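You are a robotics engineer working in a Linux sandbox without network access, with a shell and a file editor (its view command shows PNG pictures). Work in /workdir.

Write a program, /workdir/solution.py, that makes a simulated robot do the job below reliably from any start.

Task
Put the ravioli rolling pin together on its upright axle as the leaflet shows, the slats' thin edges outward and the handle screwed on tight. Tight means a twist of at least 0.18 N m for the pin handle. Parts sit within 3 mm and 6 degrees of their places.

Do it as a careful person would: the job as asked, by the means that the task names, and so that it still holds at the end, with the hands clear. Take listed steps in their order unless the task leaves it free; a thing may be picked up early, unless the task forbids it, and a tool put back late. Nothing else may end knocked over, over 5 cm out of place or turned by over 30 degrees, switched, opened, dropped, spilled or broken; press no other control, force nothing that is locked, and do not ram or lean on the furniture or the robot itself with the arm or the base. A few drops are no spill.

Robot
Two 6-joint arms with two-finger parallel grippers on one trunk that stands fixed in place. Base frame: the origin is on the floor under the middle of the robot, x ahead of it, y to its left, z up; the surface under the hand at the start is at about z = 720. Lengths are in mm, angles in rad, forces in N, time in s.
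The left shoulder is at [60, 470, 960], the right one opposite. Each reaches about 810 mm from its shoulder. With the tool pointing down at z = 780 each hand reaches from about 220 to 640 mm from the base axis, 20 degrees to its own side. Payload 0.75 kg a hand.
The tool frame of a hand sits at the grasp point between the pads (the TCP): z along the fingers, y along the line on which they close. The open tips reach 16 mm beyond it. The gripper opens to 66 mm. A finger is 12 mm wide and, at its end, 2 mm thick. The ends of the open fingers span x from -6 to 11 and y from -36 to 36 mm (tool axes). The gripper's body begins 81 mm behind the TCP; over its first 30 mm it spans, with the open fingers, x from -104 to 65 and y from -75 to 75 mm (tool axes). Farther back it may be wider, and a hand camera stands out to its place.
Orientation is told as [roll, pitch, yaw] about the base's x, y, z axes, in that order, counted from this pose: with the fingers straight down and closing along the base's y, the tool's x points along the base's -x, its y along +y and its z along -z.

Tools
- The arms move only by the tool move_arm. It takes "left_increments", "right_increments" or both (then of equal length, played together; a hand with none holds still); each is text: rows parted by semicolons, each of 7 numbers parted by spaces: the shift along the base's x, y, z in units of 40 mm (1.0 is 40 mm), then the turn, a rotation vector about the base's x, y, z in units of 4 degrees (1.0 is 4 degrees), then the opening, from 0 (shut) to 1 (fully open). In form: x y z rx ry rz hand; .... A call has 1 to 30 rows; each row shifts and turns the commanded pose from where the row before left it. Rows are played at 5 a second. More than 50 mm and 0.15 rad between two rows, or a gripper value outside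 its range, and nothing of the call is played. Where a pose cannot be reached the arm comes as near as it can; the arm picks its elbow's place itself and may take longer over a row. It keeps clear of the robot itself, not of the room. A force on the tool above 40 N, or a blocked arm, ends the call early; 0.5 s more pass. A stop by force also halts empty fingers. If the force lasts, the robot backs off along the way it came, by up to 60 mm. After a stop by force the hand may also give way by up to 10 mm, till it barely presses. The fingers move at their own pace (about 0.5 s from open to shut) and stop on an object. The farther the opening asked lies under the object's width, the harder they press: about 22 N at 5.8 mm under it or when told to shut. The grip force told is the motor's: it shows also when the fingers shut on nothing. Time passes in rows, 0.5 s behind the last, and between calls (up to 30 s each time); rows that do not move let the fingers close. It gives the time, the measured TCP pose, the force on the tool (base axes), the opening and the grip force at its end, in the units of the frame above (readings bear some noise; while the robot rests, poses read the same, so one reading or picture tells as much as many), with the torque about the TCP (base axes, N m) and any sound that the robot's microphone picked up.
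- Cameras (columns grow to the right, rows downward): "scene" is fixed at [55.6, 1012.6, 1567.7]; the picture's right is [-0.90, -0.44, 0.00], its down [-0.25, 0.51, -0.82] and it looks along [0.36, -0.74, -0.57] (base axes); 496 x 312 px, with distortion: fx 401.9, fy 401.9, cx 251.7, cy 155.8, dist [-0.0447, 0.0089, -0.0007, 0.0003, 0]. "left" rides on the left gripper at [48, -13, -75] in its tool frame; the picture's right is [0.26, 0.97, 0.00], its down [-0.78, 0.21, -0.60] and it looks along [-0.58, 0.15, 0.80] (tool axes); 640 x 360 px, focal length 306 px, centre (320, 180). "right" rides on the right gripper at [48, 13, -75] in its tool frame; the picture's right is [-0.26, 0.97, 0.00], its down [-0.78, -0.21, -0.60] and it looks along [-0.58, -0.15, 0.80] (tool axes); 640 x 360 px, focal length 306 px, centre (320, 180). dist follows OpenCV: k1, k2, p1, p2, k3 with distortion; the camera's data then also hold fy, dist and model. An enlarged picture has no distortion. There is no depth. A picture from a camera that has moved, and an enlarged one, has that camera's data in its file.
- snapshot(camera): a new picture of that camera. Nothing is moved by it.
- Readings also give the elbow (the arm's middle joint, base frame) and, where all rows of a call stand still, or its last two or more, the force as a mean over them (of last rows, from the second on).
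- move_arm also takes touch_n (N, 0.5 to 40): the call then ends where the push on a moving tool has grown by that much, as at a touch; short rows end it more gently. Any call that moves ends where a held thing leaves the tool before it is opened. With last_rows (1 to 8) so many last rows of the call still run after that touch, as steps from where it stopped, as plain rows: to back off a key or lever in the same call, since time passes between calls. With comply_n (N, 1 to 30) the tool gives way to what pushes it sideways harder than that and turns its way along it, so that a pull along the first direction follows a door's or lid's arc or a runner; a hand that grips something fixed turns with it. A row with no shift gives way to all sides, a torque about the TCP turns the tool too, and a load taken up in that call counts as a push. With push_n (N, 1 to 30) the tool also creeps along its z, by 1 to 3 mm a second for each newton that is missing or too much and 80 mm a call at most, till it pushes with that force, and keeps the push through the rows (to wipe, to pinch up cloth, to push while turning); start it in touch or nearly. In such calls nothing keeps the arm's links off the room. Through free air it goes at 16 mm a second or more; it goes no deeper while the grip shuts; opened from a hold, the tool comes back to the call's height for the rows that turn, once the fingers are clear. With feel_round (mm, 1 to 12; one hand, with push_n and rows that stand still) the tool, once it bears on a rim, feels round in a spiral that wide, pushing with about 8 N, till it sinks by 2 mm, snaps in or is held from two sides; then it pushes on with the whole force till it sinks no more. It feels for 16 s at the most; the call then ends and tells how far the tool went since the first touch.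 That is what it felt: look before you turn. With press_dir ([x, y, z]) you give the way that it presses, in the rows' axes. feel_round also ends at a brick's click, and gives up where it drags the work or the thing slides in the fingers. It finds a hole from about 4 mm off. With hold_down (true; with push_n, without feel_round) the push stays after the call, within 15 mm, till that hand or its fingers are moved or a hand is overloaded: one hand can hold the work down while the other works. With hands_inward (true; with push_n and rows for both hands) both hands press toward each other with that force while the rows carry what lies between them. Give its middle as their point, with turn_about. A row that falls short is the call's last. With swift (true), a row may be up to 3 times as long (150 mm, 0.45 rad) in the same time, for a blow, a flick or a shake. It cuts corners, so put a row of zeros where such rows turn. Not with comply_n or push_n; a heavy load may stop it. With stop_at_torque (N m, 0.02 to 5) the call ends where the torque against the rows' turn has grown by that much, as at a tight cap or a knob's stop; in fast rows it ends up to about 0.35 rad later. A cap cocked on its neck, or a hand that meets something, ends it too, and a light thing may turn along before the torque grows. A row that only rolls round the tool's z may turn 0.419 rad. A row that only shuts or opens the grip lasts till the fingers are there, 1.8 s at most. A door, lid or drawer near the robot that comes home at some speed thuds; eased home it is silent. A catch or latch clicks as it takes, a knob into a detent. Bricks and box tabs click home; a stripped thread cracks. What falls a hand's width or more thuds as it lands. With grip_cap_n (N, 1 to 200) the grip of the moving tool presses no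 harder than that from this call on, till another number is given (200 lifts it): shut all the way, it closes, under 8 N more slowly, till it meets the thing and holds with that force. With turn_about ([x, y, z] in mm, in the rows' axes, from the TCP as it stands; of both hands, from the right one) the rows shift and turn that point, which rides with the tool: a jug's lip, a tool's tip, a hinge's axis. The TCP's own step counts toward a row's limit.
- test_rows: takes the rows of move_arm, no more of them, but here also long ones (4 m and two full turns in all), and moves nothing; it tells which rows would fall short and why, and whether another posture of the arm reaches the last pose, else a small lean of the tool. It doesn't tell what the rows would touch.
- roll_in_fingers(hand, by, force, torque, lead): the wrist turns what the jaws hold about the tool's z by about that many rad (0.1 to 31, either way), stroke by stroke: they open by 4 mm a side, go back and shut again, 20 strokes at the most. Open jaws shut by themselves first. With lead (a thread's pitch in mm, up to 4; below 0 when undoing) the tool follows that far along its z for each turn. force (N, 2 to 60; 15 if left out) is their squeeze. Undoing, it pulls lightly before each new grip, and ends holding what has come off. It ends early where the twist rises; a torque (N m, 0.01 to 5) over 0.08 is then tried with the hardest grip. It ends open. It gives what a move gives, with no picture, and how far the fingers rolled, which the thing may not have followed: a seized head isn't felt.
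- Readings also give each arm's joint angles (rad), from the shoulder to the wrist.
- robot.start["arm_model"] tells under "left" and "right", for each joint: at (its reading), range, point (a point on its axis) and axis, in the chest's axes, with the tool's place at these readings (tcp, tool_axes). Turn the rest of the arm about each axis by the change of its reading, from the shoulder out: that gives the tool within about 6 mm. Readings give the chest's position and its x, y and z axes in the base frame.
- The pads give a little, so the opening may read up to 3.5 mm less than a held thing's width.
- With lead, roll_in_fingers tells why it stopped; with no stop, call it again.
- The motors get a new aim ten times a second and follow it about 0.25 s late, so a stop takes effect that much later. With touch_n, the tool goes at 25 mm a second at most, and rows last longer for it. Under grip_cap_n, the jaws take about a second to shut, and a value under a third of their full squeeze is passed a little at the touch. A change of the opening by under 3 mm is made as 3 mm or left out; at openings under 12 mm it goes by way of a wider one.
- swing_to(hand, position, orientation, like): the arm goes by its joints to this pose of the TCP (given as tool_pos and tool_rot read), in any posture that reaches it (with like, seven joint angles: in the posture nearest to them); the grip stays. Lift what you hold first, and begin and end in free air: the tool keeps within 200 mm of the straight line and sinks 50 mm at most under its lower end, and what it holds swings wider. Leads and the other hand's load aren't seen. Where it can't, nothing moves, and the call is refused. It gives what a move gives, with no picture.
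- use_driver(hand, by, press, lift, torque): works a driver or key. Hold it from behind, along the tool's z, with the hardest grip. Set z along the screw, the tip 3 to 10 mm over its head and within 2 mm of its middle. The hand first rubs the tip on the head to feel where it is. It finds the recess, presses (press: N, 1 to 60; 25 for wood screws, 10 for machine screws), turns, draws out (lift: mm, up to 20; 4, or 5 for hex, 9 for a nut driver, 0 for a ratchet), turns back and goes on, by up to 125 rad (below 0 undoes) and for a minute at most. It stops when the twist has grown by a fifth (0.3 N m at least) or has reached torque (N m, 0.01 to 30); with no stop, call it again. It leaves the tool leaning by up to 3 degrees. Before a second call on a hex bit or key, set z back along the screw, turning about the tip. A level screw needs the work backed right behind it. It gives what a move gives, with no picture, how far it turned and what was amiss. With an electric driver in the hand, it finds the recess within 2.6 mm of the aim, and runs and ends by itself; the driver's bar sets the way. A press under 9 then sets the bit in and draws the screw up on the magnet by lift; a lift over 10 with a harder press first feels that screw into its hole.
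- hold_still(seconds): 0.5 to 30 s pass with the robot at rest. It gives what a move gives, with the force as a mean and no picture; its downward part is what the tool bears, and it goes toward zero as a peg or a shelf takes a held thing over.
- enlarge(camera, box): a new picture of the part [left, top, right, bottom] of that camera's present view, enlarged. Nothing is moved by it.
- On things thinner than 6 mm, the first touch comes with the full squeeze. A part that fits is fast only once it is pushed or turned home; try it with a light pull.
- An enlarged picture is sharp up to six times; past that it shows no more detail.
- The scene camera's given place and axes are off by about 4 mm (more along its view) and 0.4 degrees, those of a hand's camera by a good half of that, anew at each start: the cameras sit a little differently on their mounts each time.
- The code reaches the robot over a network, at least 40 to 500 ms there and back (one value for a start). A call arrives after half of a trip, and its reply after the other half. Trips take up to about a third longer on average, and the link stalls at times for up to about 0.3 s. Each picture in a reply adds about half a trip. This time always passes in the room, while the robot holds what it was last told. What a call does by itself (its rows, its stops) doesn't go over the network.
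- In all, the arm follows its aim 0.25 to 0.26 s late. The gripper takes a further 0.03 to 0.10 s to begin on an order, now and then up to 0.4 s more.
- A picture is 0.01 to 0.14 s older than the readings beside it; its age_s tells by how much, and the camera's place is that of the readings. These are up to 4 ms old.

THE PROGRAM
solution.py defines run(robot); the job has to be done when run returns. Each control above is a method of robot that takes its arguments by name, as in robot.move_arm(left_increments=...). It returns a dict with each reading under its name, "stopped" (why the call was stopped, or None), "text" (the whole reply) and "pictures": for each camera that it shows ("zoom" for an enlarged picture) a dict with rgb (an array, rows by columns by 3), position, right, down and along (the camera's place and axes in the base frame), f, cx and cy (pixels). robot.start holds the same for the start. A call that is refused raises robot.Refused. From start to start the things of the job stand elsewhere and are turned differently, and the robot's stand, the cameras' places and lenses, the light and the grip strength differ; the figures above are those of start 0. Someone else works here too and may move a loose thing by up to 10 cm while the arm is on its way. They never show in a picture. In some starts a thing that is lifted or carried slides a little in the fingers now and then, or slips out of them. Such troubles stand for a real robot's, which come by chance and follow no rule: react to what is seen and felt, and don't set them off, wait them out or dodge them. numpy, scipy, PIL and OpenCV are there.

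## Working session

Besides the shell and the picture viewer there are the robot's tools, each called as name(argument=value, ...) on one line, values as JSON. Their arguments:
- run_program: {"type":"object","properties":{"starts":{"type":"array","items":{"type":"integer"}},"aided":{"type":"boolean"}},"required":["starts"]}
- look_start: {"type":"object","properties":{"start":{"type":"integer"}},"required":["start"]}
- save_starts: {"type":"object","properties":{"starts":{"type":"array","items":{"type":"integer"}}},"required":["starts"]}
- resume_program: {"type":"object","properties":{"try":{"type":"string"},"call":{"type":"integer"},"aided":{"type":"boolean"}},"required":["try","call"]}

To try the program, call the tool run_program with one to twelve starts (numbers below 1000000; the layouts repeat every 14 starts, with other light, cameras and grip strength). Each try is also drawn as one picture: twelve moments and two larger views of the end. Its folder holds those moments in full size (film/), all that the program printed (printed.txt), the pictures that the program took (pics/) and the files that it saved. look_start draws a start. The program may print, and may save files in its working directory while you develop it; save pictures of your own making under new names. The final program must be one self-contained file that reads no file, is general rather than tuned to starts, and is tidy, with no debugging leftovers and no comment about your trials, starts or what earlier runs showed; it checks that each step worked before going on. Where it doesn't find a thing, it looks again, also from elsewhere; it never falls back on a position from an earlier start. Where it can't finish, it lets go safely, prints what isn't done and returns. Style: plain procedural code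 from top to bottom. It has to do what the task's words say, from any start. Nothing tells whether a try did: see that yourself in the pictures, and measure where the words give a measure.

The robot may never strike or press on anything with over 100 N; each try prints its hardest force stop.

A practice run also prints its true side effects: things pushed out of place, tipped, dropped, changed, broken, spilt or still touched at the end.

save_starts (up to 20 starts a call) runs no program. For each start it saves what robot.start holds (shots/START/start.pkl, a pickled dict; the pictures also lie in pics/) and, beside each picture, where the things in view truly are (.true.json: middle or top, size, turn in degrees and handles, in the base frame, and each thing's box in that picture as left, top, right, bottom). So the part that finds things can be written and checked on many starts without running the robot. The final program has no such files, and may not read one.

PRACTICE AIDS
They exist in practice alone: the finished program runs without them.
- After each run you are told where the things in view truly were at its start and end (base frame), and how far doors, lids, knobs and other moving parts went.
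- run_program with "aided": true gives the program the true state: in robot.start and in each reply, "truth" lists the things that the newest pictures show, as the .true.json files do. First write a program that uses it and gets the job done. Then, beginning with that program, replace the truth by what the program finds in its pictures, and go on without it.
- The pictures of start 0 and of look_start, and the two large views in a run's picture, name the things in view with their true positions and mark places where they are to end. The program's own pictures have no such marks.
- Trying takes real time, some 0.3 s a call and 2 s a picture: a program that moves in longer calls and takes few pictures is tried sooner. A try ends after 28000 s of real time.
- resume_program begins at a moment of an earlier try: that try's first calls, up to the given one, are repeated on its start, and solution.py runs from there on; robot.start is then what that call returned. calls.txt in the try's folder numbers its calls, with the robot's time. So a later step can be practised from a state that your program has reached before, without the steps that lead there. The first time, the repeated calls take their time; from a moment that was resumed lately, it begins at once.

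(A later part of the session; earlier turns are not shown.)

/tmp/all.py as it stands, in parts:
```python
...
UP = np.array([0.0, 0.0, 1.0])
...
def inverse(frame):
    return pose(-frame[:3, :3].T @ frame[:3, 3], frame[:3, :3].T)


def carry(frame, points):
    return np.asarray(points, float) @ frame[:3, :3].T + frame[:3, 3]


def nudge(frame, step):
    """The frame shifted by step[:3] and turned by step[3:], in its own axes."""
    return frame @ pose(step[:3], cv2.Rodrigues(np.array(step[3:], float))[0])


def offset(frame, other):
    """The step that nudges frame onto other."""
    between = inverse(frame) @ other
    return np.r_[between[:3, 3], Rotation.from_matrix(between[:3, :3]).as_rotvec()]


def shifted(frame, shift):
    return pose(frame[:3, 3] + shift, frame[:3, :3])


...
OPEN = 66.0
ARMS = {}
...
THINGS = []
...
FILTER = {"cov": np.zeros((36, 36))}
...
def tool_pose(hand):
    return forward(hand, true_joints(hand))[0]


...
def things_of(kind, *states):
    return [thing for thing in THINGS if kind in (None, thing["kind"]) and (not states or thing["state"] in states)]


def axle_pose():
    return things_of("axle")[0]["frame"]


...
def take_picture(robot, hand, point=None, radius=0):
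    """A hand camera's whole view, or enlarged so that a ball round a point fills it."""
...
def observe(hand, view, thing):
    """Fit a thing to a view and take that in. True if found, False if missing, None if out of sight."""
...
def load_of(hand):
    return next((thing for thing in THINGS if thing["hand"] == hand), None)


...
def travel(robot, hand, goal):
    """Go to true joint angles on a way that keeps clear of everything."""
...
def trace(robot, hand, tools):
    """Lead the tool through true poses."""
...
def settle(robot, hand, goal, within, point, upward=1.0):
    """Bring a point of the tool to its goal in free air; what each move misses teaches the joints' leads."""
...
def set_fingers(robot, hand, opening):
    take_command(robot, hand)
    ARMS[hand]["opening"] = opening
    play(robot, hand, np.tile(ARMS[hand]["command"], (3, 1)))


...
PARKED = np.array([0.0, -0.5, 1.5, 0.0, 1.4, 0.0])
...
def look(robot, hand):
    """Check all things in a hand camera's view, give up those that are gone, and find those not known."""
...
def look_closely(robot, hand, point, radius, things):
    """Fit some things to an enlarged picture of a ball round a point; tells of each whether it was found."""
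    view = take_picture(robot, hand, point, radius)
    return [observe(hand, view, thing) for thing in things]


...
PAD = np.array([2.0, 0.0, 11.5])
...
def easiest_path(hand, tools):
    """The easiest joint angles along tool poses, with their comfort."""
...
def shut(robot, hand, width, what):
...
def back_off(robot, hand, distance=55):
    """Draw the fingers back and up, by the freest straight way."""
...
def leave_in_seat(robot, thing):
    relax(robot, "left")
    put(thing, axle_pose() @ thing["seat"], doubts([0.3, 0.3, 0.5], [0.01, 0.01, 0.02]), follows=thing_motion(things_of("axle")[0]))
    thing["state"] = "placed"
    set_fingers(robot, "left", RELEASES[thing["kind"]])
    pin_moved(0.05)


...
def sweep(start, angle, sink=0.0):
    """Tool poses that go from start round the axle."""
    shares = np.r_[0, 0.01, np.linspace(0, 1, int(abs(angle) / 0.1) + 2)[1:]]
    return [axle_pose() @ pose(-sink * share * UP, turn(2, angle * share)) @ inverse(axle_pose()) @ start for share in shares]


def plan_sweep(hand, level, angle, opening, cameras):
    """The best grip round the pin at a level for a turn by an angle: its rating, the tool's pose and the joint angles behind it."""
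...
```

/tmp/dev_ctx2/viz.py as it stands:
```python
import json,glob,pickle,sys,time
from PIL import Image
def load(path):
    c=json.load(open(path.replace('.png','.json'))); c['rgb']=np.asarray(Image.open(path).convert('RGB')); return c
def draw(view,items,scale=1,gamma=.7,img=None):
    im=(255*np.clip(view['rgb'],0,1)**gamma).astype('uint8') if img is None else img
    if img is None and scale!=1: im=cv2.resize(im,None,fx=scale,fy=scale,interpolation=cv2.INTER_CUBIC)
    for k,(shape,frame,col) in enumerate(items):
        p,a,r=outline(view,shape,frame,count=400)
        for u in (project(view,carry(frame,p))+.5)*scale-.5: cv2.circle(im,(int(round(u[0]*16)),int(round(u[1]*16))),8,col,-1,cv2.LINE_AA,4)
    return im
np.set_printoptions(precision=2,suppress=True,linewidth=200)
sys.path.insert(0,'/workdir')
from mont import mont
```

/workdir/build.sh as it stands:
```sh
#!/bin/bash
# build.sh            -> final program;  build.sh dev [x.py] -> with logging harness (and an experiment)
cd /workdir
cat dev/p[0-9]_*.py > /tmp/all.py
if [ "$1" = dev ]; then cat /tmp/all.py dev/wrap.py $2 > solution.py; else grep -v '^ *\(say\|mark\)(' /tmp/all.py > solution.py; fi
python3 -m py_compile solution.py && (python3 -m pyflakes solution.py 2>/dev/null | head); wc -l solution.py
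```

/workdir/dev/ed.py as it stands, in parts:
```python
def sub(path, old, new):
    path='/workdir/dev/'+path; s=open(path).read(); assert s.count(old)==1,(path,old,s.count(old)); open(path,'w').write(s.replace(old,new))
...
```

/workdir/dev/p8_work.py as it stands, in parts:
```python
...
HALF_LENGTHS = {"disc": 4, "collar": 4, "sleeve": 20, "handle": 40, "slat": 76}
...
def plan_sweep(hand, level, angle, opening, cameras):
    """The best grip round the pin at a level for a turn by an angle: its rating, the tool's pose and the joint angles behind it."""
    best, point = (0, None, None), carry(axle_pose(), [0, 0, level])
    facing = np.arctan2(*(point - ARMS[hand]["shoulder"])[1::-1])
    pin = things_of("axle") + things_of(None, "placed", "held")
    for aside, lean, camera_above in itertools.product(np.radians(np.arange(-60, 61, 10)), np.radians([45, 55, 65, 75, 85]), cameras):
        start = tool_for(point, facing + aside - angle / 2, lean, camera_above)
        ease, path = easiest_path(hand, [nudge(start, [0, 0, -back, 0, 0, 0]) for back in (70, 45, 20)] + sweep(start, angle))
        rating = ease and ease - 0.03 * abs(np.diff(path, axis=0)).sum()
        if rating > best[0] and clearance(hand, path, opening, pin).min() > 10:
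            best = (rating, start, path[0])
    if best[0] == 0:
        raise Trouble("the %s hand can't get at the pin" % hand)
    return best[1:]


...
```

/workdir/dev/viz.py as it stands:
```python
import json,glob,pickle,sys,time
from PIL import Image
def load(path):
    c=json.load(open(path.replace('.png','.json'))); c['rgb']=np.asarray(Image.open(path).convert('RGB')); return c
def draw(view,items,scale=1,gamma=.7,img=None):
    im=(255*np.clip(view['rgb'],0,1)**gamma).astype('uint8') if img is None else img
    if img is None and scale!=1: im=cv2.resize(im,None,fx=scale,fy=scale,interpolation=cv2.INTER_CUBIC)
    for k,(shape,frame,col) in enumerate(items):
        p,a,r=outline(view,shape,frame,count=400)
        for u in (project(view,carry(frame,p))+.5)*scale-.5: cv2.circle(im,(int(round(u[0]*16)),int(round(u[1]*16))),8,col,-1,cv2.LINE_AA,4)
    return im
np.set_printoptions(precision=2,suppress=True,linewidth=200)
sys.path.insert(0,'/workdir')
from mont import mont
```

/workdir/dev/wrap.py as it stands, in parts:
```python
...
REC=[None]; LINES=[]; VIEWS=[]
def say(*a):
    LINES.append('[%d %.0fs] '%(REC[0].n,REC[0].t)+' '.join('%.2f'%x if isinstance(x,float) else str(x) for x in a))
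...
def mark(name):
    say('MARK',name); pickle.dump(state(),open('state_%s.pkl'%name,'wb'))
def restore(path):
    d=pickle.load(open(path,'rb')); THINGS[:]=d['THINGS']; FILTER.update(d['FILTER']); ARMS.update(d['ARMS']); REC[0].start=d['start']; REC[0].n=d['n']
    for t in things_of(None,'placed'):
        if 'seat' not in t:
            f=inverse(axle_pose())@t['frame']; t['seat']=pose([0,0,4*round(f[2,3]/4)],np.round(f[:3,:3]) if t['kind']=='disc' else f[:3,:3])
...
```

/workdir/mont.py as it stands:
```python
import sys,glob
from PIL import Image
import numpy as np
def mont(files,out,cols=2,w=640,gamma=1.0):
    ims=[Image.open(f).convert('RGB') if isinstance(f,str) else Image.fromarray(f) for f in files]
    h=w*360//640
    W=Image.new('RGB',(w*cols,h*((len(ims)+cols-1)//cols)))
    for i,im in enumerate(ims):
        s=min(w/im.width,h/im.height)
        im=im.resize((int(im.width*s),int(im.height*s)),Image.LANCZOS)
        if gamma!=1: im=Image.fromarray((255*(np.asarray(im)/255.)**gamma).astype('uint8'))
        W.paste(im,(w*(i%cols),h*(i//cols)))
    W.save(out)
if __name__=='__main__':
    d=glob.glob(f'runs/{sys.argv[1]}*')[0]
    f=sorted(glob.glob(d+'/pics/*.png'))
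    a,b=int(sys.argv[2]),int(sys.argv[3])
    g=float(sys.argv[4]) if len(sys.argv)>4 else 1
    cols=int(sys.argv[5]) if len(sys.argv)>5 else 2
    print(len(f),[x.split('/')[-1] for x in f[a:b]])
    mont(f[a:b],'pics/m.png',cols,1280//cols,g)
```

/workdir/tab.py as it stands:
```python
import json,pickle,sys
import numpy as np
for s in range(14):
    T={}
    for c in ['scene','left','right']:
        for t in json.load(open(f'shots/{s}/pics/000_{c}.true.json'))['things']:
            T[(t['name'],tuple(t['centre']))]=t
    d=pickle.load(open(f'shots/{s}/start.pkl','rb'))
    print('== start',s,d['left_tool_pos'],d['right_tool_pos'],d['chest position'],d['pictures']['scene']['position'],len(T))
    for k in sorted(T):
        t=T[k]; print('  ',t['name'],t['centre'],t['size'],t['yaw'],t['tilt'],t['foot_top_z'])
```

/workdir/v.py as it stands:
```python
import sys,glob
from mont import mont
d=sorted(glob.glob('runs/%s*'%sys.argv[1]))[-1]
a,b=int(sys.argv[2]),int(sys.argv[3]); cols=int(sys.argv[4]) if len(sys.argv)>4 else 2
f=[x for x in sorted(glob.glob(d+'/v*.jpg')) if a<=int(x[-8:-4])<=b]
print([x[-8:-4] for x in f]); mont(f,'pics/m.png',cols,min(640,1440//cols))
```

```bash
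cd /workdir && cat dev/p9_run.py dev/wrap.py dev/x6.py dev/lib.py dev/ed.py; ls dev runs
```

```text
STACK = [("disc", 100), ("sleeve", 124), ("disc", 148), ("sleeve", 172), ("disc", 196), ("sleeve", 220), ("disc", 244)]


def get_ready(robot):
    set_up_arms(robot.start)
    for hand in HANDS:
        view = take_picture(robot, hand)
        observe_fingers(hand, view)
        observe_all(hand, view)
        discover(hand, view)
    for hand in HANDS:
        park(robot, hand)
    survey(robot, 6)
    for hand in HANDS[::-1]:
        park(robot, hand)
    say(missing_kinds(), against_truth())
    mark("surveyed")


def recover(robot):
    """After a trouble: get the hands into free air and empty."""
    for hand in HANDS:
        if load_of(hand):
            glide(robot, hand, shifted(tool_pose(hand), 20 * UP))
            put_down(robot, hand, load_of(hand))
        elif clearance(hand, true_joints(hand)) < 20:
            back_off(robot, hand)


def persist(robot, step, *arguments):
    """Do a step, and begin it anew where it meets trouble."""
    for _ in range(5):
        try:
            return step(robot, *arguments)
        except Trouble as trouble:
            say("TROUBLE", trouble)
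            recover(robot)
    return step(robot, *arguments)


def stack(robot, kind, height):
    thread_on(robot, fetch(robot, kind, height), height)
    say(against_truth())
    mark("h%d" % height)


def run(robot):
    get_ready(robot)
    for kind, height in STACK:
        persist(robot, stack, kind, height)


# ---------------------------------------------------------------- development harness
import pickle, time, sys, traceback
np.set_printoptions(precision=1, suppress=True, linewidth=200)
KIND={'notched disc':'disc','spacer sleeve':'sleeve','long slat':'slat','end collar':'collar','pin handle':'handle','pin axle':'axle','slat holder':'holder'}
class Rec:
    def __init__(s,robot): s.r=robot; s.start=robot.start; s.Refused=robot.Refused; s.log=[]; s.n=0; s.t=0; s.truth=[]
    def __getattr__(s,n):
        def f(**k):
            s.n+=1
            try: r=getattr(s.r,n)(**k)
            except s.Refused as e:
                say('REFUSED',n,str(e)[:150]); raise
            s.t=r.get('t',s.t); s.truth=r.get('truth') or s.truth; s.last=r
            if r.get('stopped'): say('STOPPED',n,r['stopped'])
            if 't' in r:
                extra=[l for l in r['text'].split('\n') if l.strip() and l.split(':')[0] not in r]
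                if extra: say('TEXT',n,' | '.join(extra)[:300])
            s.log.append((s.n,n,k,{a:b for a,b in r.items() if a not in('pictures','text')}))
            return r
        return f
REC=[None]; LINES=[]; VIEWS=[]
def say(*a):
    LINES.append('[%d %.0fs] '%(REC[0].n,REC[0].t)+' '.join('%.2f'%x if isinstance(x,float) else str(x) for x in a))
def state(): return dict(THINGS=THINGS,FILTER=FILTER,ARMS=ARMS,start=REC[0].start,n=REC[0].n)
def mark(name):
    say('MARK',name); pickle.dump(state(),open('state_%s.pkl'%name,'wb'))
def restore(path):
    d=pickle.load(open(path,'rb')); THINGS[:]=d['THINGS']; FILTER.update(d['FILTER']); ARMS.update(d['ARMS']); REC[0].start=d['start']; REC[0].n=d['n']
    for t in things_of(None,'placed'):
        if 'seat' not in t:
            f=inverse(axle_pose())@t['frame']; t['seat']=pose([0,0,4*round(f[2,3]/4)],np.round(f[:3,:3]) if t['kind']=='disc' else f[:3,:3])
def against_truth():
    o=[]
    for t in REC[0].truth:
        k=KIND.get(t['name']); c=np.array(t['centre'],float)
        if k is None or not things_of(k): continue
        if k in('axle','holder'): c[2]=720
        e=min((thing_pose(x)[:3,3]-c for x in things_of(k)),key=np.linalg.norm); o.append('%s%s'%(k[:3],e.round().astype(int).tolist()))
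    return ' '.join(o).replace(', ',',')
_take_picture=take_picture
def take_picture(robot,hand,point=None,radius=0):
    v=_take_picture(robot,hand,point,radius); flush_view()
    pic=dict(list(REC[0].last['pictures'].values())[0]); pic['rgb']=cv2.imencode('.jpg',np.ascontiguousarray(pic['rgb']),[1,96,cv2.IMWRITE_JPEG_SAMPLING_FACTOR,cv2.IMWRITE_JPEG_SAMPLING_FACTOR_444])[1]
    st=dict(state(),start=None,pic=pic,hand=hand)
    VIEWS.append((REC[0].n,hand,v,pickle.dumps(st))); return v
def flush_view():
    while VIEWS:
        n,hand,v,st=VIEWS.pop()
        im=(255*np.clip(v['rgb'],0,1)**.7).astype('uint8')
        for shape,frame,col in v.get('drawn',[]):
            p=outline(v,shape,frame,v.get('blockers',()),count=300)[0]
            for u in project(v,carry(frame,p)): cv2.circle(im,(int(round(u[0]*16)),int(round(u[1]*16))),6,col,-1,cv2.LINE_AA,4)
        cv2.putText(im,'%d %s'%(n,hand),(5,18),0,.6,(255,255,0),1)
        cv2.imwrite('v%04d.jpg'%n,im[...,::-1]); open('v%04d.pkl'%n,'wb').write(st)
_observe=observe; _fit_shape=fit_shape; LASTFIT=[None]
def fit_shape(*a,**k):
    LASTFIT[0]=_fit_shape(*a,**k); return LASTFIT[0]
def observe(hand,view,thing,*a,**k):
    g=seen_from(hand,thing)[0]; r=_observe(hand,view,thing,*a,**k); f=LASTFIT[0]
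    if r is not None:
        view.setdefault('drawn',[]).append((SHAPES[thing['kind']],seen_from(hand,thing)[0],(0,255,0) if r else (255,0,0)))
        d=offset(g,f['frame'])
        if view['f']>320 or not r or thing['hand']: say('  obs',hand[0],thing['kind'],thing['state'],r,'share',float(f['share']),f['count'],d[:3],np.degrees(d[3:]))
    return r
_settle=settle
def settle(robot,hand,goal,within,point,upward=1.):
    n=REC[0].n; d=distance_to(hand,goal,point,upward); _settle(robot,hand,goal,within,point,upward); say('  settle',d,'->',distance_to(hand,goal,point,upward),'in',REC[0].n-n)
_run=run
def run(robot):
    robot=REC[0]=Rec(robot); t0=time.process_time()
    try: (dev_run if 'dev_run' in globals() else _run)(robot)
    except Exception: say(traceback.format_exc())
    flush_view(); say('cpu',time.process_time()-t0)
    pickle.dump(robot.log,open('log.pkl','wb')); open('say.txt','w').write('\n'.join(LINES)+'\n'); print(*LINES[-3:],sep='\n')
def tr():
    say('   TRUTH',[(t['name'][-6:],t['centre'],t.get('turn_deg',t.get('yaw_deg')),t.get('tilt_deg')) for t in REC[0].truth if t['name'] in('pin handle','pin axle','end collar')])
def dev_run(robot):
    restore('/workdir/runs/018_start0/state_lined.pkl')
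    h=load_of('left'); ax=things_of('axle')[0]
    take_picture(robot,'right'); say([t for t in REC[0].truth if t['name']=='pin handle'])
    dip(robot,h,AXLE_TOP,AXLE_TOP-5); take_picture(robot,'right',carry(axle_pose(),[0,0,275]),35); tr(); mark('dipped')
    start=tool_pose('left')
    for sgn in (1,-1):
        say(sgn,len(follow('left',true_joints('left'),sweep(start,sgn*2.0)))*0.1)
    for a in (.4,):
        trace(robot,'left',sweep(tool_at(h,AXLE_TOP-7),a)); say(level_of(h),robot.last['left_force'],robot.last['left_ft_torque']); take_picture(robot,'right',carry(axle_pose(),[0,0,275]),35); tr()
        trace(robot,'left',sweep(tool_at(h,AXLE_TOP-7),a)[::-1]); say(level_of(h),robot.last['left_force'],robot.last['left_ft_torque']); take_picture(robot,'right',carry(axle_pose(),[0,0,275]),35); tr()
import glob as _g
for _f in sorted(_g.glob('/workdir/dev/p[0-9]_*.py'))+['/workdir/dev/viz.py']: exec(compile(open(_f).read(),_f,'exec'))
def say(*a): print(*a)
def mark(n): pass
def at(run,n):
    """restore the state at picture n of a run; gives hand, view"""
    d=sorted(glob.glob('/workdir/runs/%s*'%run))[-1]; st=pickle.load(open(d+'/v%04d.pkl'%n,'rb'))
    THINGS[:]=st['THINGS']; FILTER.update(st['FILTER']); ARMS.update(st['ARMS'])
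    if 'pic' in st: p=dict(st['pic'],rgb=cv2.imdecode(st['pic']['rgb'],1)); h=st['hand']
    else:
        f=sorted(glob.glob(d+'/pics/*.png'))[sorted(glob.glob(d+'/v*.pkl')).index(d+'/v%04d.pkl'%n)]; p=load(f); h=min(HANDS,key=lambda h:np.linalg.norm(camera_pose(h)[:3,3]-p['position']))
    v=prepare(p); v['grey']=ARMS[h]['grey']; return h,v
def fit_params(make,p0,sd,items,rounds=(10,6,4,3,3),show=True):
    """items: (view, frame, spread, blockers)"""
    from scipy.spatial import cKDTree
    p=np.array(p0,float); frames=[it[1] for it in items]; n=len(p)
    for reach in rounds:
        sh=make(p); shs=[make(p+.05*e) for e in np.eye(n)]
        H=np.zeros((n+6*len(items),)*2); g=np.zeros(len(H)); H[:n,:n]=np.diag(1/np.square(sd)); g[:n]=(p0-p)/np.square(sd); rms=[]
        for k,(v,f0,sp,bl) in enumerate(items):
            f=frames[k]; P,A,R=outline(v,sh,f,bl,600); u,N=edge_normals(v,f,P,A)
            pl,stg=edge_candidates(dict(v,grey=-1),u,N,R,reach); sup=stg/(1+(pl/(.5*reach))**2); j=sup.argmax(1); m=pl[np.arange(len(j)),j]; w=sup.max(1)/(1+(m/(.35*reach))**2)
            J=np.zeros((len(P),len(H))); J[:,n+6*k:n+6*k+6]=np.einsum('ni,nij->nj',N,pixel_slopes(v,f,P))
            e0=sh['edges']; d=e0[:,1]-e0[:,0]; t=np.clip(np.einsum('nej,ej->ne',P[:,None]-e0[:,0],d)/(d*d).sum(1),0,1)
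            i=np.linalg.norm(P[:,None]-e0[:,0]-t[...,None]*d,axis=2).argmin(1); t=t[np.arange(len(i)),i][:,None]
            for a,s2 in enumerate(shs):
                e=s2['edges']
                if len(e)==len(e0): J[:,a]=np.einsum('ij,ij->i',project(v,carry(f,e[i,0]*(1-t)+e[i,1]*t))-u,N)/.05
            w=w*.3; H+=J.T@(w[:,None]*J); g+=J.T@(w*m); s=slice(n+6*k,n+6*k+6); H[s,s]+=np.linalg.inv(sp); g[s]+=np.linalg.solve(sp,offset(f,f0)); rms.append(np.median(abs(m)))
        x=np.linalg.solve(H,g); p=p+x[:n]; frames=[nudge(f,x[n+6*k:n+6*k+6]) for k,f in enumerate(frames)]
    print(p,'\n sd',np.sqrt(np.diag(np.linalg.inv(H))[:n]),'\n',np.array(rms))
    if show: mont([draw(it[0],[(make(p),f,(0,255,0))],gamma=.55) for it,f in zip(items,frames)],'pics/m.png',2,640)
    return p,frames
def item(run,n,pick,extra=.3):
    h,v=at(run,n); t=pick(); g,S=seen_from(h,t); return v,g,S@FILTER['cov']@S.T+doubts(extra,.002),blockers_for(h,t)
def sub(path, old, new):
    path='/workdir/dev/'+path; s=open(path).read(); assert s.count(old)==1,(path,old,s.count(old)); open(path,'w').write(s.replace(old,new))
def cut(path, a, b, new):
    path='/workdir/dev/'+path; s=open(path).read(); i=s.index(a); j=s.index(b,i) if b else len(s); open(path,'w').write(s[:i]+new+s[j:])
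dev:
cal.pkl
e1.py
e2.py
e3.py
ed.py
k0.py
lib.py
meas.py
p1_geom.py
p2_shapes.py
p3_edges.py
p4_arm.py
p5_map.py
p6_move.py
p7_look.py
p8_work.py
p9_run.py
t1.py
t10.py
t11.py
t12.py
t13.py
t14.py
t2.py
t3.py
t4.py
t5.py
t6.py
t7.py
t8.py
t9.py
viz.py
wrap.py
x1.py
x2.py
x3.py
x4.py
x5.py
x6.py

runs:
002_start1
003_start0
004_start0
005_start0
006_start0
007_start0
008_start0
008_start4
008_start8
009_start0
009_start7
010_start0
011_start0
012_start0
013_start0
014_start0
015_start0
016_start0
017_start0
018_start0
019_start0
```

```bash
cd /workdir && cat runs/019_start0/say.txt | cut -c1-400; ls runs/019_start0; python3 tab.py | head -40 | cut -c1-220
```

```text
[978 0s] [{'name': 'pin handle', 'centre': [536.0, 19.0, 1035.0], 'size': [30.0, 30.0, 80.0], 'yaw': 83.0, 'tilt': 0, 'foot_top_z': [995.0, 1075.0]}]
[979 1713s]   settle 1.28 -> 0.54 in 1
[980 1716s] dip 270 265 265.32 [ 0.7 -0.4  0.5 -0.7  0.  -0.1] [2.7, -1.0, 1.1]
[981 1716s]    TRUTH [('collar', [535.0, 19.0, 972.0], None, None), ('handle', [535.0, 19.0, 1023.0], None, None), ('n axle', [535.0, 20.0, 859.0], None, None)]
[981 1716s] MARK dipped
[981 1716s] 1 1.10
[981 1716s] -1 0.40
[982 1719s] 265.08 [11.5, -5.7, -3.1] [0.1, -0.01, -0.13]
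[983 1719s]    TRUTH [('collar', [535.0, 20.0, 971.0], None, None), ('handle', [535.0, 21.0, 1023.0], None, None), ('n axle', [535.0, 20.0, 859.0], None, None)]
[984 1723s] 264.95 [-14.0, 5.7, 1.0] [-0.13, -0.1, 0.15]
[985 1723s]    TRUTH [('collar', [535.0, 21.0, 972.0], None, None), ('handle', [534.0, 21.0, 1023.0], None, None), ('n axle', [535.0, 20.0, 859.0], None, None)]
[985 1723s] cpu 0.19
calls.txt
film
film.png
log.pkl
pics
printed.txt
say.txt
solution.py
state_dipped.pkl
v0978.jpg
v0978.pkl
v0981.jpg
v0981.pkl
v0983.jpg
v0983.pkl
v0985.jpg
v0985.pkl
== start 0 [342.1, 241.9, 1085.0] [283.0, -53.8, 1060.7] [0.0, -0.1, 960.0] [  55.6 1012.6 1567.7] 15
   end collar [670.0, 119.0, 724.0] [58.0, 58.0, 8.0] 34.0 0 [720.0, 728.0]
   long slat [477.0, 152.0, 804.0] [14.0, 11.0, 152.0] -180.0 0 [728.0, 879.0]
   long slat [477.0, 208.0, 804.0] [14.0, 11.0, 152.0] -180.0 0 [728.0, 879.0]
   long slat [533.0, 152.0, 804.0] [14.0, 11.0, 152.0] -180.0 0 [728.0, 879.0]
   long slat [533.0, 208.0, 804.0] [14.0, 11.0, 152.0] -180.0 0 [728.0, 879.0]
   notched disc [329.0, -289.0, 724.0] [58.0, 58.0, 8.0] -2.0 0 [720.0, 728.0]
   notched disc [343.0, -105.0, 724.0] [58.0, 58.0, 8.0] 101.0 0 [720.0, 728.0]
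   notched disc [476.0, -106.0, 724.0] [58.0, 58.0, 8.0] -47.0 0 [720.0, 728.0]
   notched disc [579.0, -175.0, 724.0] [58.0, 58.0, 8.0] 169.0 0 [720.0, 728.0]
   pin axle [535.0, 20.0, 859.0] [58.0, 58.0, 262.0] -90.0 0 [728.0, 990.0]
   pin handle [351.0, 142.0, 734.0] [30.0, 30.0, 80.0] 177.0 92 [718.0, 750.0]
   slat holder [505.0, 180.0, 747.0] [100.0, 100.0, 55.0] -90.0 0 [720.0, 775.0]
   spacer sleeve [251.0, 324.0, 740.0] [28.0, 28.0, 40.0] 158.0 0 [720.0, 760.0]
   spacer sleeve [562.0, 340.0, 740.0] [28.0, 28.0, 40.0] -32.0 0 [720.0, 760.0]
   spacer sleeve [676.0, 270.0, 740.0] [28.0, 28.0, 40.0] 97.0 0 [720.0, 760.0]
== start 1 [293.6, 198.8, 1109.0] [287.6, -10.8, 1065.7] [-0.2, 0.1, 959.9] [ 198.6  835.1 1431. ] 15
   end collar [540.0, 390.0, 724.0] [58.0, 58.0, 8.0] -14.0 0 [720.0, 728.0]
   long slat [484.0, 139.0, 804.0] [14.0, 11.0, 152.0] 179.0 0 [728.0, 879.0]
   long slat [485.0, 195.0, 804.0] [14.0, 11.0, 152.0] 179.0 0 [728.0, 879.0]
   long slat [540.0, 139.0, 804.0] [14.0, 11.0, 152.0] 179.0 0 [728.0, 879.0]
   long slat [541.0, 195.0, 804.0] [14.0, 11.0, 152.0] 179.0 0 [728.0, 879.0]
   notched disc [289.0, -7.0, 724.0] [58.0, 58.0, 8.0] 142.0 0 [720.0, 728.0]
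   notched disc [391.0, 98.0, 724.0] [58.0, 58.0, 8.0] 46.0 0 [720.0, 728.0]
   notched disc [448.0, -110.0, 724.0] [58.0, 58.0, 8.0] 158.0 0 [720.0, 728.0]
   notched disc [555.0, -200.0, 724.0] [58.0, 58.0, 8.0] 17.0 0 [720.0, 728.0]
   pin axle [535.0, 20.0, 859.0] [58.0, 58.0, 262.0] -90.0 0 [728.0, 990.0]
   pin handle [471.0, 291.0, 734.0] [30.0, 30.0, 80.0] 139.0 92 [718.0, 750.0]
   slat holder [512.0, 167.0, 747.0] [100.0, 100.0, 55.0] -91.0 0 [720.0, 775.0]
   spacer sleeve [337.0, 176.0, 740.0] [28.0, 28.0, 40.0] -109.0 0 [720.0, 760.0]
   spacer sleeve [343.0, 391.0, 740.0] [28.0, 28.0, 40.0] -31.0 0 [720.0, 760.0]
   spacer sleeve [628.0, 177.0, 740.0] [28.0, 28.0, 40.0] 146.0 0 [720.0, 760.0]
== start 2 [342.9, 331.4, 1050.2] [349.1, -42.9, 1021.9] [0.0, -0.0, 959.9] [-239.7  918.5 2295.2] 14
   end collar [509.0, 409.0, 724.0] [58.0, 58.0, 8.0] 148.0 0 [720.0, 728.0]
   long slat [435.0, 246.0, 804.0] [14.0, 11.0, 152.0] 165.0 0 [728.0, 879.0]
   long slat [450.0, 300.0, 804.0] [14.0, 11.0, 152.0] 165.0 0 [728.0, 879.0]
   long slat [504.0, 285.0, 804.0] [14.0, 11.0, 152.0] 165.0 0 [728.0, 879.0]
   notched disc [359.0, 43.0, 724.0] [58.0, 58.0, 8.0] 146.0 0 [720.0, 728.0]
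   notched disc [365.0, -265.0, 724.0] [58.0, 58.0, 8.0] -75.0 0 [720.0, 728.0]
   notched disc [496.0, -71.0, 724.0] [58.0, 58.0, 8.0] 28.0 0 [720.0, 728.0]Traceback (most recent call last):
  File "/workdir/tab.py", line 11, in <module>
    t=T[k]; print('  ',t['name'],t['centre'],t['size'],t['yaw'],t['tilt'],t['foot_top_z'])
            ~~~~~^^^^^^^^^^^^^^^^^^^^^^^^^^^^^^^^^^^^^^^^^^^^^^^^^^^^^^^^^^^^^^^^^^^^^^^^^
BrokenPipeError: [Errno 32] Broken pipe
```

View /workdir/runs/019_start0/film.png

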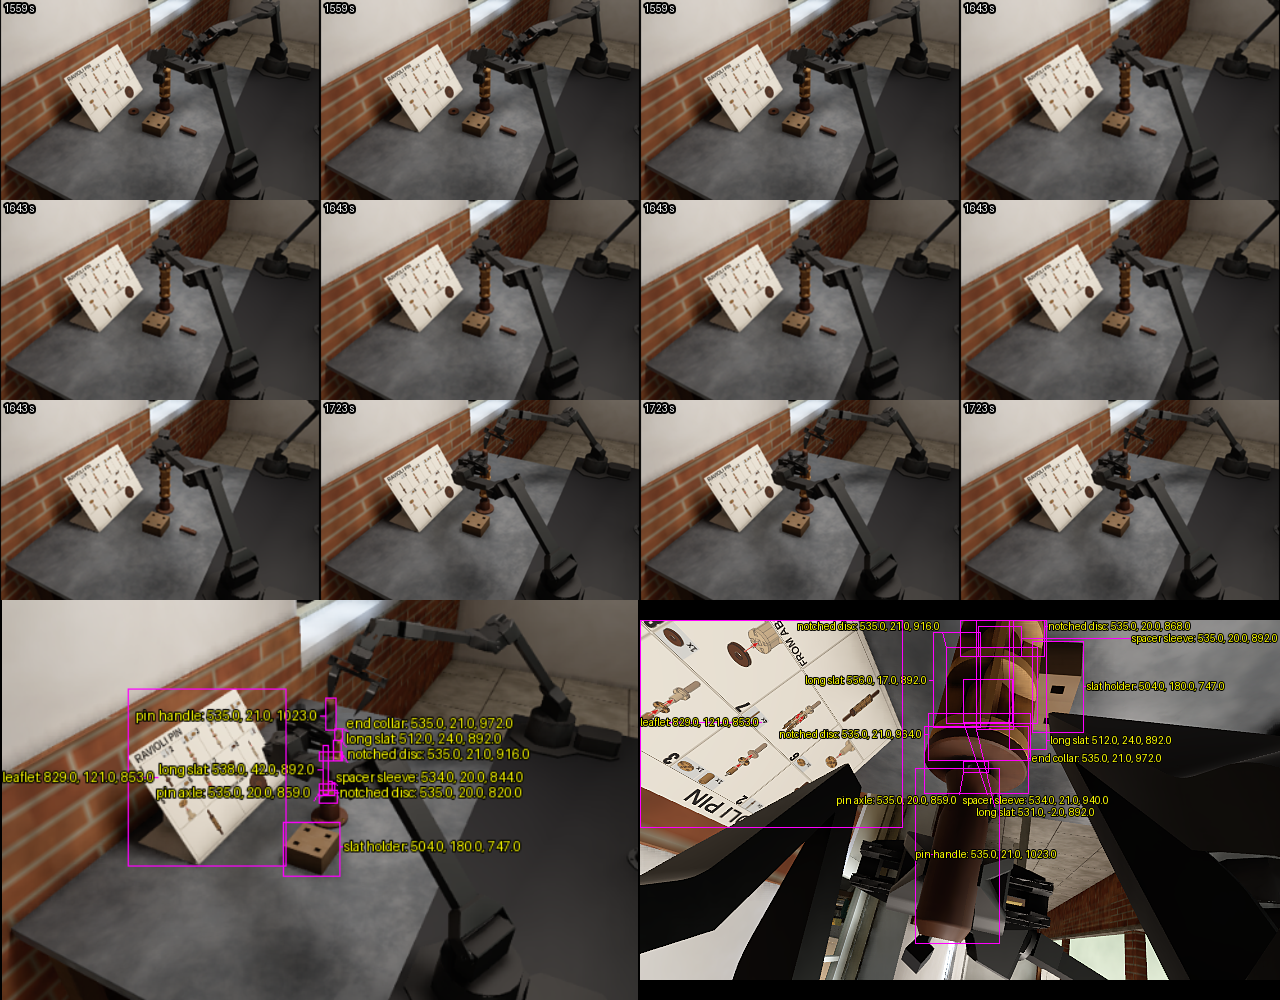

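View /workdir/runs/019_start0/v0981.jpg

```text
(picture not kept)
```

```bash
cd /workdir && cat runs/019_start0/printed.txt | cut -c1-400; python3 - <<'E'
import pickle
d=pickle.load(open('runs/019_start0/state_dipped.pkl','rb'))
print(d['ARMS']['left']['limits'], d['ARMS']['left']['shoulder'], d['ARMS']['right']['shoulder'])
print(d['ARMS']['left']['joints'],d['ARMS']['right']['joints'])
E
```

```text
[984 1723s] 264.95 [-14.0, 5.7, 1.0] [-0.13, -0.1, 0.15]
[985 1723s]    TRUTH [('collar', [535.0, 21.0, 972.0], None, None), ('handle', [534.0, 21.0, 1023.0], None, None), ('n axle', [535.0, 20.0, 859.0], None, None)]
[985 1723s] cpu 0.19
[[-3.05433  3.05433]
 [-1.81514  1.22173]
 [ 0.03491  3.10669]
 [-3.05433  3.05433]
 [-1.8326   2.19911]
 [-3.05433  3.05433]] [ 60.  469.9 960. ] [  60.  -470.1  960. ]
[0.42884672 0.8603878  0.99546073 1.74469988 1.26499452 1.2583117 ] [ 0.66751085  0.73981985  0.65304234  0.21660436  1.28304506 -1.07147645]
```

```bash
cd /workdir && cat > dev/t15.py <<'E'
exec(open('/workdir/dev/lib.py').read())
import time
d=pickle.load(open('runs/019_start0/state_dipped.pkl','rb')); THINGS[:]=d['THINGS']; FILTER.update(d['FILTER']); ARMS.update(d['ARMS'])
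np.set_printoptions(precision=2,suppress=True)
ARMS['right']['joints']=PARKED.copy()
for cam in (True,False):
  for a in (1.0,1.3,1.6,2.0):
    t=time.time()
    try:
        s,b=plan_sweep('left',305,-a,52,[cam]); e,p=easiest_path('left',sweep(s,-a))
        print(cam,a,'ease',round(e,2),'lean',np.degrees(np.arccos(-s[2,2])).round(),p[0],p[-1],round(time.time()-t,1))
    except Trouble as x: print(cam,a,x)
for cam in (True,False):
    try:
        s,b=plan_sweep('right',94,0,OPEN,[cam]); print(cam,b,np.degrees(np.arccos(-s[2,2])).round(),easiest_path('right',[s]))
    except Trouble as x: print(x)
E
python3 dev/t15.py
```

```text
True 1.0 ease 0.21 lean 75.0 [0.75 0.42 1.6  2.97 0.18 0.16] [0.45 0.91 0.72 1.32 1.33 1.57] 0.2
True 1.3 the left hand can't get at the pin
True 1.6 the left hand can't get at the pin
True 2.0 the left hand can't get at the pin
False 1.0 ease 1.0 lean 45.0 [ 0.89  0.64  0.89 -0.52  1.    0.78] [ 0.62  0.64  0.89  0.52  1.   -0.78] 0.1
False 1.3 ease 1.0 lean 45.0 [ 0.92  0.72  0.74 -0.6   1.15  0.91] [ 0.59  0.72  0.74  0.6   1.15 -0.92] 0.1
False 1.6 ease 1.0 lean 55.0 [ 0.98  0.74  0.8  -0.87  1.15  1.21] [ 0.53  0.74  0.8   0.88  1.15 -1.22] 0.1
False 2.0 ease 1.0 lean 85.0 [ 1.07  0.9   0.85  1.61 -1.31 -1.41] [ 0.44  0.9   0.86 -1.61 -1.31  1.41] 0.1
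True [0.67 0.69 1.38 0.8  0.48 2.05] 45.0 (np.float64(1.0), array([[0.71, 0.92, 1.1 , 0.71, 0.49, 2.17]]))
False [ 1.    0.72  1.64 -2.07  0.56  2.39] 65.0 (np.float64(0.9954350997319169), array([[ 0.93,  0.92,  1.33, -1.97,  0.47,  2.23]]))
```

```bash
cd /workdir && cat > dev/x7.py <<'E'
def tr():
    say('   TRUTH',[(t['name'][-6:],t['centre'],t.get('yaw'),t.get('tilt')) for t in REC[0].truth if t['name'] in('pin handle','pin axle')])
def dev_run(robot):
    restore('/workdir/runs/019_start0/state_dipped.pkl')
    h=load_of('left'); ax=things_of('axle')[0]
    h['seat']=shifted(h['seat'],7*UP)
    leave_in_seat(robot,h)
    back_off(robot,'left')
    v=take_picture(robot,'right',carry(axle_pose(),[0,0,290]),55); tr(); observe('right',v,h)
    start,behind=plan_sweep('right',94,0,OPEN,[True,False]); grip=inverse(axle_pose())@start
    travel(robot,'right',behind); look(robot,'right')
    settle(robot,'right',nudge(axle_pose()@grip,[0,0,-35,0,0,0]),2,PAD)
    look_closely(robot,'right',carry(axle_pose(),[0,0,94]),45,[ax])
    settle(robot,'right',axle_pose()@grip,1.2,PAD)
    shut(robot,'right',58,'pin'); look(robot,'right'); tr()
    A=-1.6
    start,behind=plan_sweep('left',308,A,52,[False]); grip=inverse(axle_pose())@start
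    travel(robot,'left',behind); look(robot,'left')
    settle(robot,'left',nudge(axle_pose()@grip,[0,0,-25,0,0,0]),2,PAD)
    look_closely(robot,'left',carry(axle_pose(),[0,0,290]),50,[h]); tr()
    start=nudge(axle_pose()@grip,[0,0,5,0,0,0])
    settle(robot,'left',start,1.2,PAD)
    FILTER['start']=start
    mark('ready')
    for k in range(4):
        shut(robot,'left',26,'handle'); z=tool_pose('left')[2,3]; f0=robot.last['left_force'],robot.last['left_ft_torque']
        trace(robot,'left',sweep(start,A,3)); say('stroke',k,tool_pose('left')[2,3]-z,f0,robot.last['left_force'],robot.last['left_ft_torque'],robot.last['right_ft_torque'],offset(sweep(start,A)[-1],tool_pose('left'))*[1,1,1,1e3,1e3,1e3])
        set_fingers(robot,'left',52)
        take_picture(robot,'left',carry(axle_pose(),[0,0,280]),50); tr()
        trace(robot,'left',sweep(start,A)[::-1]); settle(robot,'left',start,2,PAD)
E
./build.sh dev dev/x7.py
```

```text
1768 solution.py
```

resume_program(try="019_start0", call=981, aided=true)

```text
start 0: the program ran to its end; ended at 1864 s after 71 calls; force stops 0; side effects: rv axle is still touched; rv disc1 is still touched; rv disc2 is still touched; rv slat2 is still touched; picture: runs/020_start0/film.png
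truly, at the start (base frame, mm): notched disc middle [579.0, -175.0, 724.0], turned 169.0 degrees; spacer sleeve middle [251.0, 324.0, 740.0], turned 158.0 degrees; notched disc middle [343.0, -105.0, 724.0], turned 101.0 degrees; spacer sleeve middle [562.0, 340.0, 740.0], turned -32.0 degrees; notched disc middle [329.0, -289.0, 724.0], turned -2.0 degrees; spacer sleeve middle [676.0, 270.0, 740.0], turned 97.0 degrees; notched disc middle [476.0, -106.0, 724.0], turned -47.0 degrees; long slat middle [477.0, 208.0, 804.0], turned -180.0 degrees; long slat middle [533.0, 208.0, 804.0], turned -180.0 degrees; long slat middle [477.0, 152.0, 804.0], turned -180.0 degrees; long slat middle [533.0, 152.0, 804.0], turned -180.0 degrees; end collar middle [670.0, 119.0, 724.0], turned 34.0 degrees; pin handle middle [351.0, 142.0, 734.0], turned 177.0 degrees; pin axle middle [535.0, 20.0, 859.0], turned -90.0 degrees; slat holder middle [505.0, 180.0, 747.0], turned -90.0 degrees
truly, at the end (base frame, mm): notched disc middle [535.0, 25.0, 965.0], turned 176.0 degrees; spacer sleeve middle [535.0, 23.0, 893.0], turned 27.0 degrees; notched disc middle [535.0, 21.0, 820.0], turned 176.0 degrees; spacer sleeve middle [535.0, 22.0, 844.0], turned 40.0 degrees; notched disc middle [535.0, 24.0, 917.0], turned -4.0 degrees; spacer sleeve middle [535.0, 24.0, 941.0], turned 60.0 degrees; notched disc middle [535.0, 22.0, 868.0], turned -5.0 degrees; long slat middle [513.0, 25.0, 892.0], turned 176.0 degrees; long slat middle [557.0, 21.0, 892.0], turned -4.0 degrees; long slat middle [533.0, 1.0, 893.0], turned -94.0 degrees; long slat middle [537.0, 45.0, 891.0], turned 86.0 degrees; end collar middle [535.0, 24.0, 973.0], turned -5.0 degrees; pin handle middle [535.0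, 26.0, 1022.0], turned 77.0 degrees; pin axle middle [535.0, 22.0, 859.0], turned -94.0 degrees; slat holder middle [504.0, 180.0, 747.0], turned -90.0 degrees; leaflet middle [829.0, 121.0, 853.0], turned -90.0 degrees
[1049 1854s]    TRUTH [('handle', [535.0, 26.0, 1022.0], 77.0, 1), ('n axle', [535.0, 22.0, 859.0], -94.0, 1)]
[1052 1864s]   settle 5.68 -> 1.83 in 2
[1052 1864s] cpu 3.11
```

```bash
cd /workdir && cat runs/020_start0/say.txt | cut -c1-300; python3 v.py 020 980 1060 3
```

```text
[985 1723s]    TRUTH [('handle', [535.0, 20.0, 1023.0], 83.0, 0), ('n axle', [535.0, 20.0, 859.0], -99.0, 0)]
[985 1723s]   obs r handle placed True share 0.80 270 [-0.5 -0.1  0.2] [0.1 0.3 1.4]
[992 1736s]   settle 34.91 -> 1.81 in 2
[993 1736s]   obs r axle fixed True share 0.72 98 [ 0.2  0.1 -0.2] [ 0.   0.2 -0. ]
[1004 1757s]   settle 36.45 -> 2.75 in 11
[1006 1761s] gap pin 56.90 22.80
[1007 1761s]   obs r disc placed False share 0.23 90 [-0.2 -0.1 -0.7] [0.1 0.1 0.1]
[1007 1761s]    TRUTH [('handle', [536.0, 26.0, 1023.0], 87.0, 1), ('n axle', [535.0, 22.0, 859.0], -94.0, 1)]
[1013 1771s]   obs l collar placed False share 0.00 71 [-0.  -0.1 -0. ] [-0. -0.  0.]
[1014 1774s]   settle 47.52 -> 1.27 in 1
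[1015 1774s]   obs l handle placed True share 1.00 340 [-0.  -1.2 -2.3] [-0.1 -0.4 -0.1]
[1015 1774s]    TRUTH [('handle', [535.0, 26.0, 1023.0], 87.0, 1), ('n axle', [535.0, 22.0, 859.0], -94.0, 1)]
[1018 1781s]   settle 32.08 -> 0.78 in 3
[1018 1781s] MARK ready
[1020 1785s] gap handle 24.60 22.20
[1021 1790s] stroke 0 -0.18 ([-6.0, 9.2, -1.2], [-0.06, -0.1, 0.01]) [-15.2, 6.0, 0.4] [0.05, -0.14, 0.16] [0.25, -0.04, -0.14] [ 3.1 -0.5  1.2 -2.8 10.2  3.1]
[1023 1792s]    TRUTH [('handle', [535.0, 26.0, 1023.0], -7.0, 1), ('n axle', [535.0, 22.0, 859.0], -94.0, 1)]
[1026 1801s]   settle 5.46 -> 0.89 in 2
[1028 1804s] gap handle 24.60 22.50
[1029 1809s] stroke 1 -1.09 ([1.7, -1.3, -0.2], [-0.11, -0.17, -0.08]) [-14.5, 7.5, -2.5] [0.0, -0.1, 0.12] [0.29, 0.04, -0.09] [ 3.5  0.3  1.  -1.2  4.3  1.9]
[1031 1811s]    TRUTH [('handle', [535.0, 26.0, 1023.0], -96.0, 1), ('n axle', [535.0, 22.0, 859.0], -94.0, 1)]
[1034 1820s]   settle 5.20 -> 0.86 in 2
[1036 1824s] gap handle 24.60 22.00
[1037 1829s] stroke 2 -0.90 ([8.1, -12.3, 1.7], [0.17, -0.11, 0.1]) [-15.2, 6.9, -3.9] [-0.03, -0.19, 0.1] [0.34, 0.17, -0.06] [ 4.7  1.1 -0.1 -5.2  4.   3.5]
[1039 1831s]    TRUTH [('handle', [535.0, 26.0, 1022.0], 170.0, 1), ('n axle', [535.0, 22.0, 859.0], -94.0, 1)]
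[1044 1844s]   settle 3.28 -> 0.92 in 4
[1046 1848s] gap handle 24.80 22.00
[1047 1853s] stroke 3 -1.05 ([9.0, -12.7, 1.1], [0.1, 0.11, 0.06]) [-13.5, 7.2, -3.1] [0.0, -0.19, 0.18] [0.28, -0.02, -0.13] [  3.7   1.4  -1.5 -14.2   8.8   3.4]
[1049 1854s]    TRUTH [('handle', [535.0, 26.0, 1022.0], 77.0, 1), ('n axle', [535.0, 22.0, 859.0], -94.0, 1)]
[1052 1864s]   settle 5.68 -> 1.83 in 2
[1052 1864s] cpu 3.11
['0985', '0990', '0993', '1007', '1013', '1015', '1023', '1031', '1039', '1049']
```

View /workdir/pics/m.png

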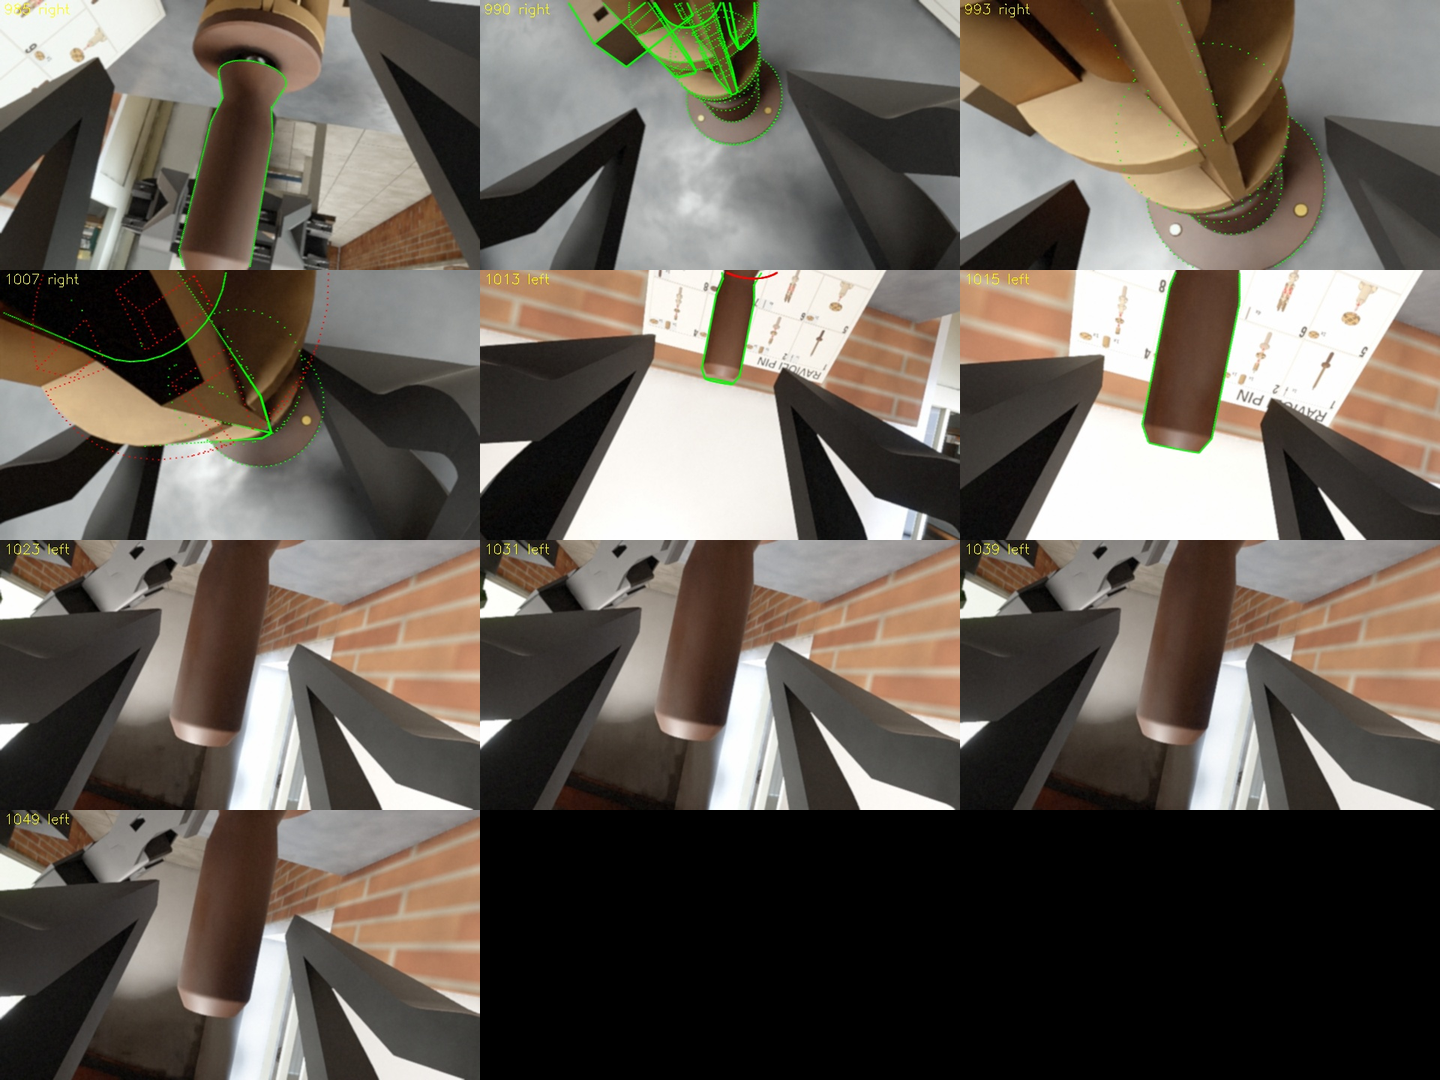

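```bash
cd /workdir && python3 - <<'E'
exec(open('/workdir/dev/ed.py').read())
sub('p8_work.py','''    pin = things_of("axle") + things_of(None, "placed", "held")
''','''    pin = things_of("axle") + [part for part in things_of(None, "placed")
                               if abs(part["seat"][2, 3] - level) < HALF_LENGTHS[part["kind"]] + 20]
''')
sub('x7.py',"for k in range(4):","for k in range(30):")
sub('x7.py',"take_picture(robot,'left',carry(axle_pose(),[0,0,280]),50); tr()","take_picture(robot,'left',carry(axle_pose(),[0,0,280]),50); tr(); mark('s%d'%k)")
E
python3 dev/t15.py | tail -2; ./build.sh dev dev/x7.py
```

```text
True [0.61 0.72 1.65 2.08 0.57 0.74] 65.0 (np.float64(0.9818656267433656), array([[0.67, 0.93, 1.33, 1.99, 0.47, 0.89]]))
False [ 1.    0.72  1.64 -2.07  0.56  2.39] 65.0 (np.float64(0.9954350997319169), array([[ 0.93,  0.92,  1.33, -1.97,  0.47,  2.23]]))
1769 solution.py
```

resume_program(try="019_start0", call=981, aided=true)

```text
start 0: the program ran to its end; ended at 2409 s after 297 calls; force stops 0; side effects: rv axle is still touched; rv disc1 is still touched; picture: runs/021_start0/film.png
truly, at the start (base frame, mm): notched disc middle [579.0, -175.0, 724.0], turned 169.0 degrees; spacer sleeve middle [251.0, 324.0, 740.0], turned 158.0 degrees; notched disc middle [343.0, -105.0, 724.0], turned 101.0 degrees; spacer sleeve middle [562.0, 340.0, 740.0], turned -32.0 degrees; notched disc middle [329.0, -289.0, 724.0], turned -2.0 degrees; spacer sleeve middle [676.0, 270.0, 740.0], turned 97.0 degrees; notched disc middle [476.0, -106.0, 724.0], turned -47.0 degrees; long slat middle [477.0, 208.0, 804.0], turned -180.0 degrees; long slat middle [533.0, 208.0, 804.0], turned -180.0 degrees; long slat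 middle [477.0, 152.0, 804.0], turned -180.0 degrees; long slat middle [533.0, 152.0, 804.0], turned -180.0 degrees; end collar middle [670.0, 119.0, 724.0], turned 34.0 degrees; pin handle middle [351.0, 142.0, 734.0], turned 177.0 degrees; pin axle middle [535.0, 20.0, 859.0], turned -90.0 degrees; slat holder middle [505.0, 180.0, 747.0], turned -90.0 degrees
truly, at the end (base frame, mm): notched disc middle [535.0, 19.0, 964.0], turned 170.0 degrees; spacer sleeve middle [535.0, 19.0, 892.0], turned 23.0 degrees; notched disc middle [535.0, 20.0, 820.0], turned 173.0 degrees; spacer sleeve middle [535.0, 20.0, 844.0], turned 38.0 degrees; notched disc middle [535.0, 19.0, 916.0], turned -9.0 degrees; spacer sleeve middle [535.0, 19.0, 940.0], turned 55.0 degrees; notched disc middle [535.0, 19.0, 868.0], turned -8.0 degrees; long slat middle [513.0, 23.0, 892.0], turned 172.0 degrees; long slat middle [557.0, 16.0, 892.0], turned -9.0 degrees; long slat middle [532.0, -3.0, 892.0], turned -99.0 degrees; long slat middle [538.0, 41.0, 892.0], turned 81.0 degrees; end collar middle [535.0, 19.0, 972.0], turned -12.0 degrees; pin handle middle [535.0, 19.0, 1016.0], turned 33.0 degrees; pin axle middle [535.0, 19.0, 859.0], turned -97.0 degrees; slat holder middle [504.0, 180.0, 747.0], turned -90.0 degrees; leaflet middle [829.0, 121.0, 853.0], turned -90.0 degrees
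[1274 2397s] MARK s29
[1278 2408s]   settle 5.19 -> 1.07 in 3
[1278 2408s] cpu 6.73
```

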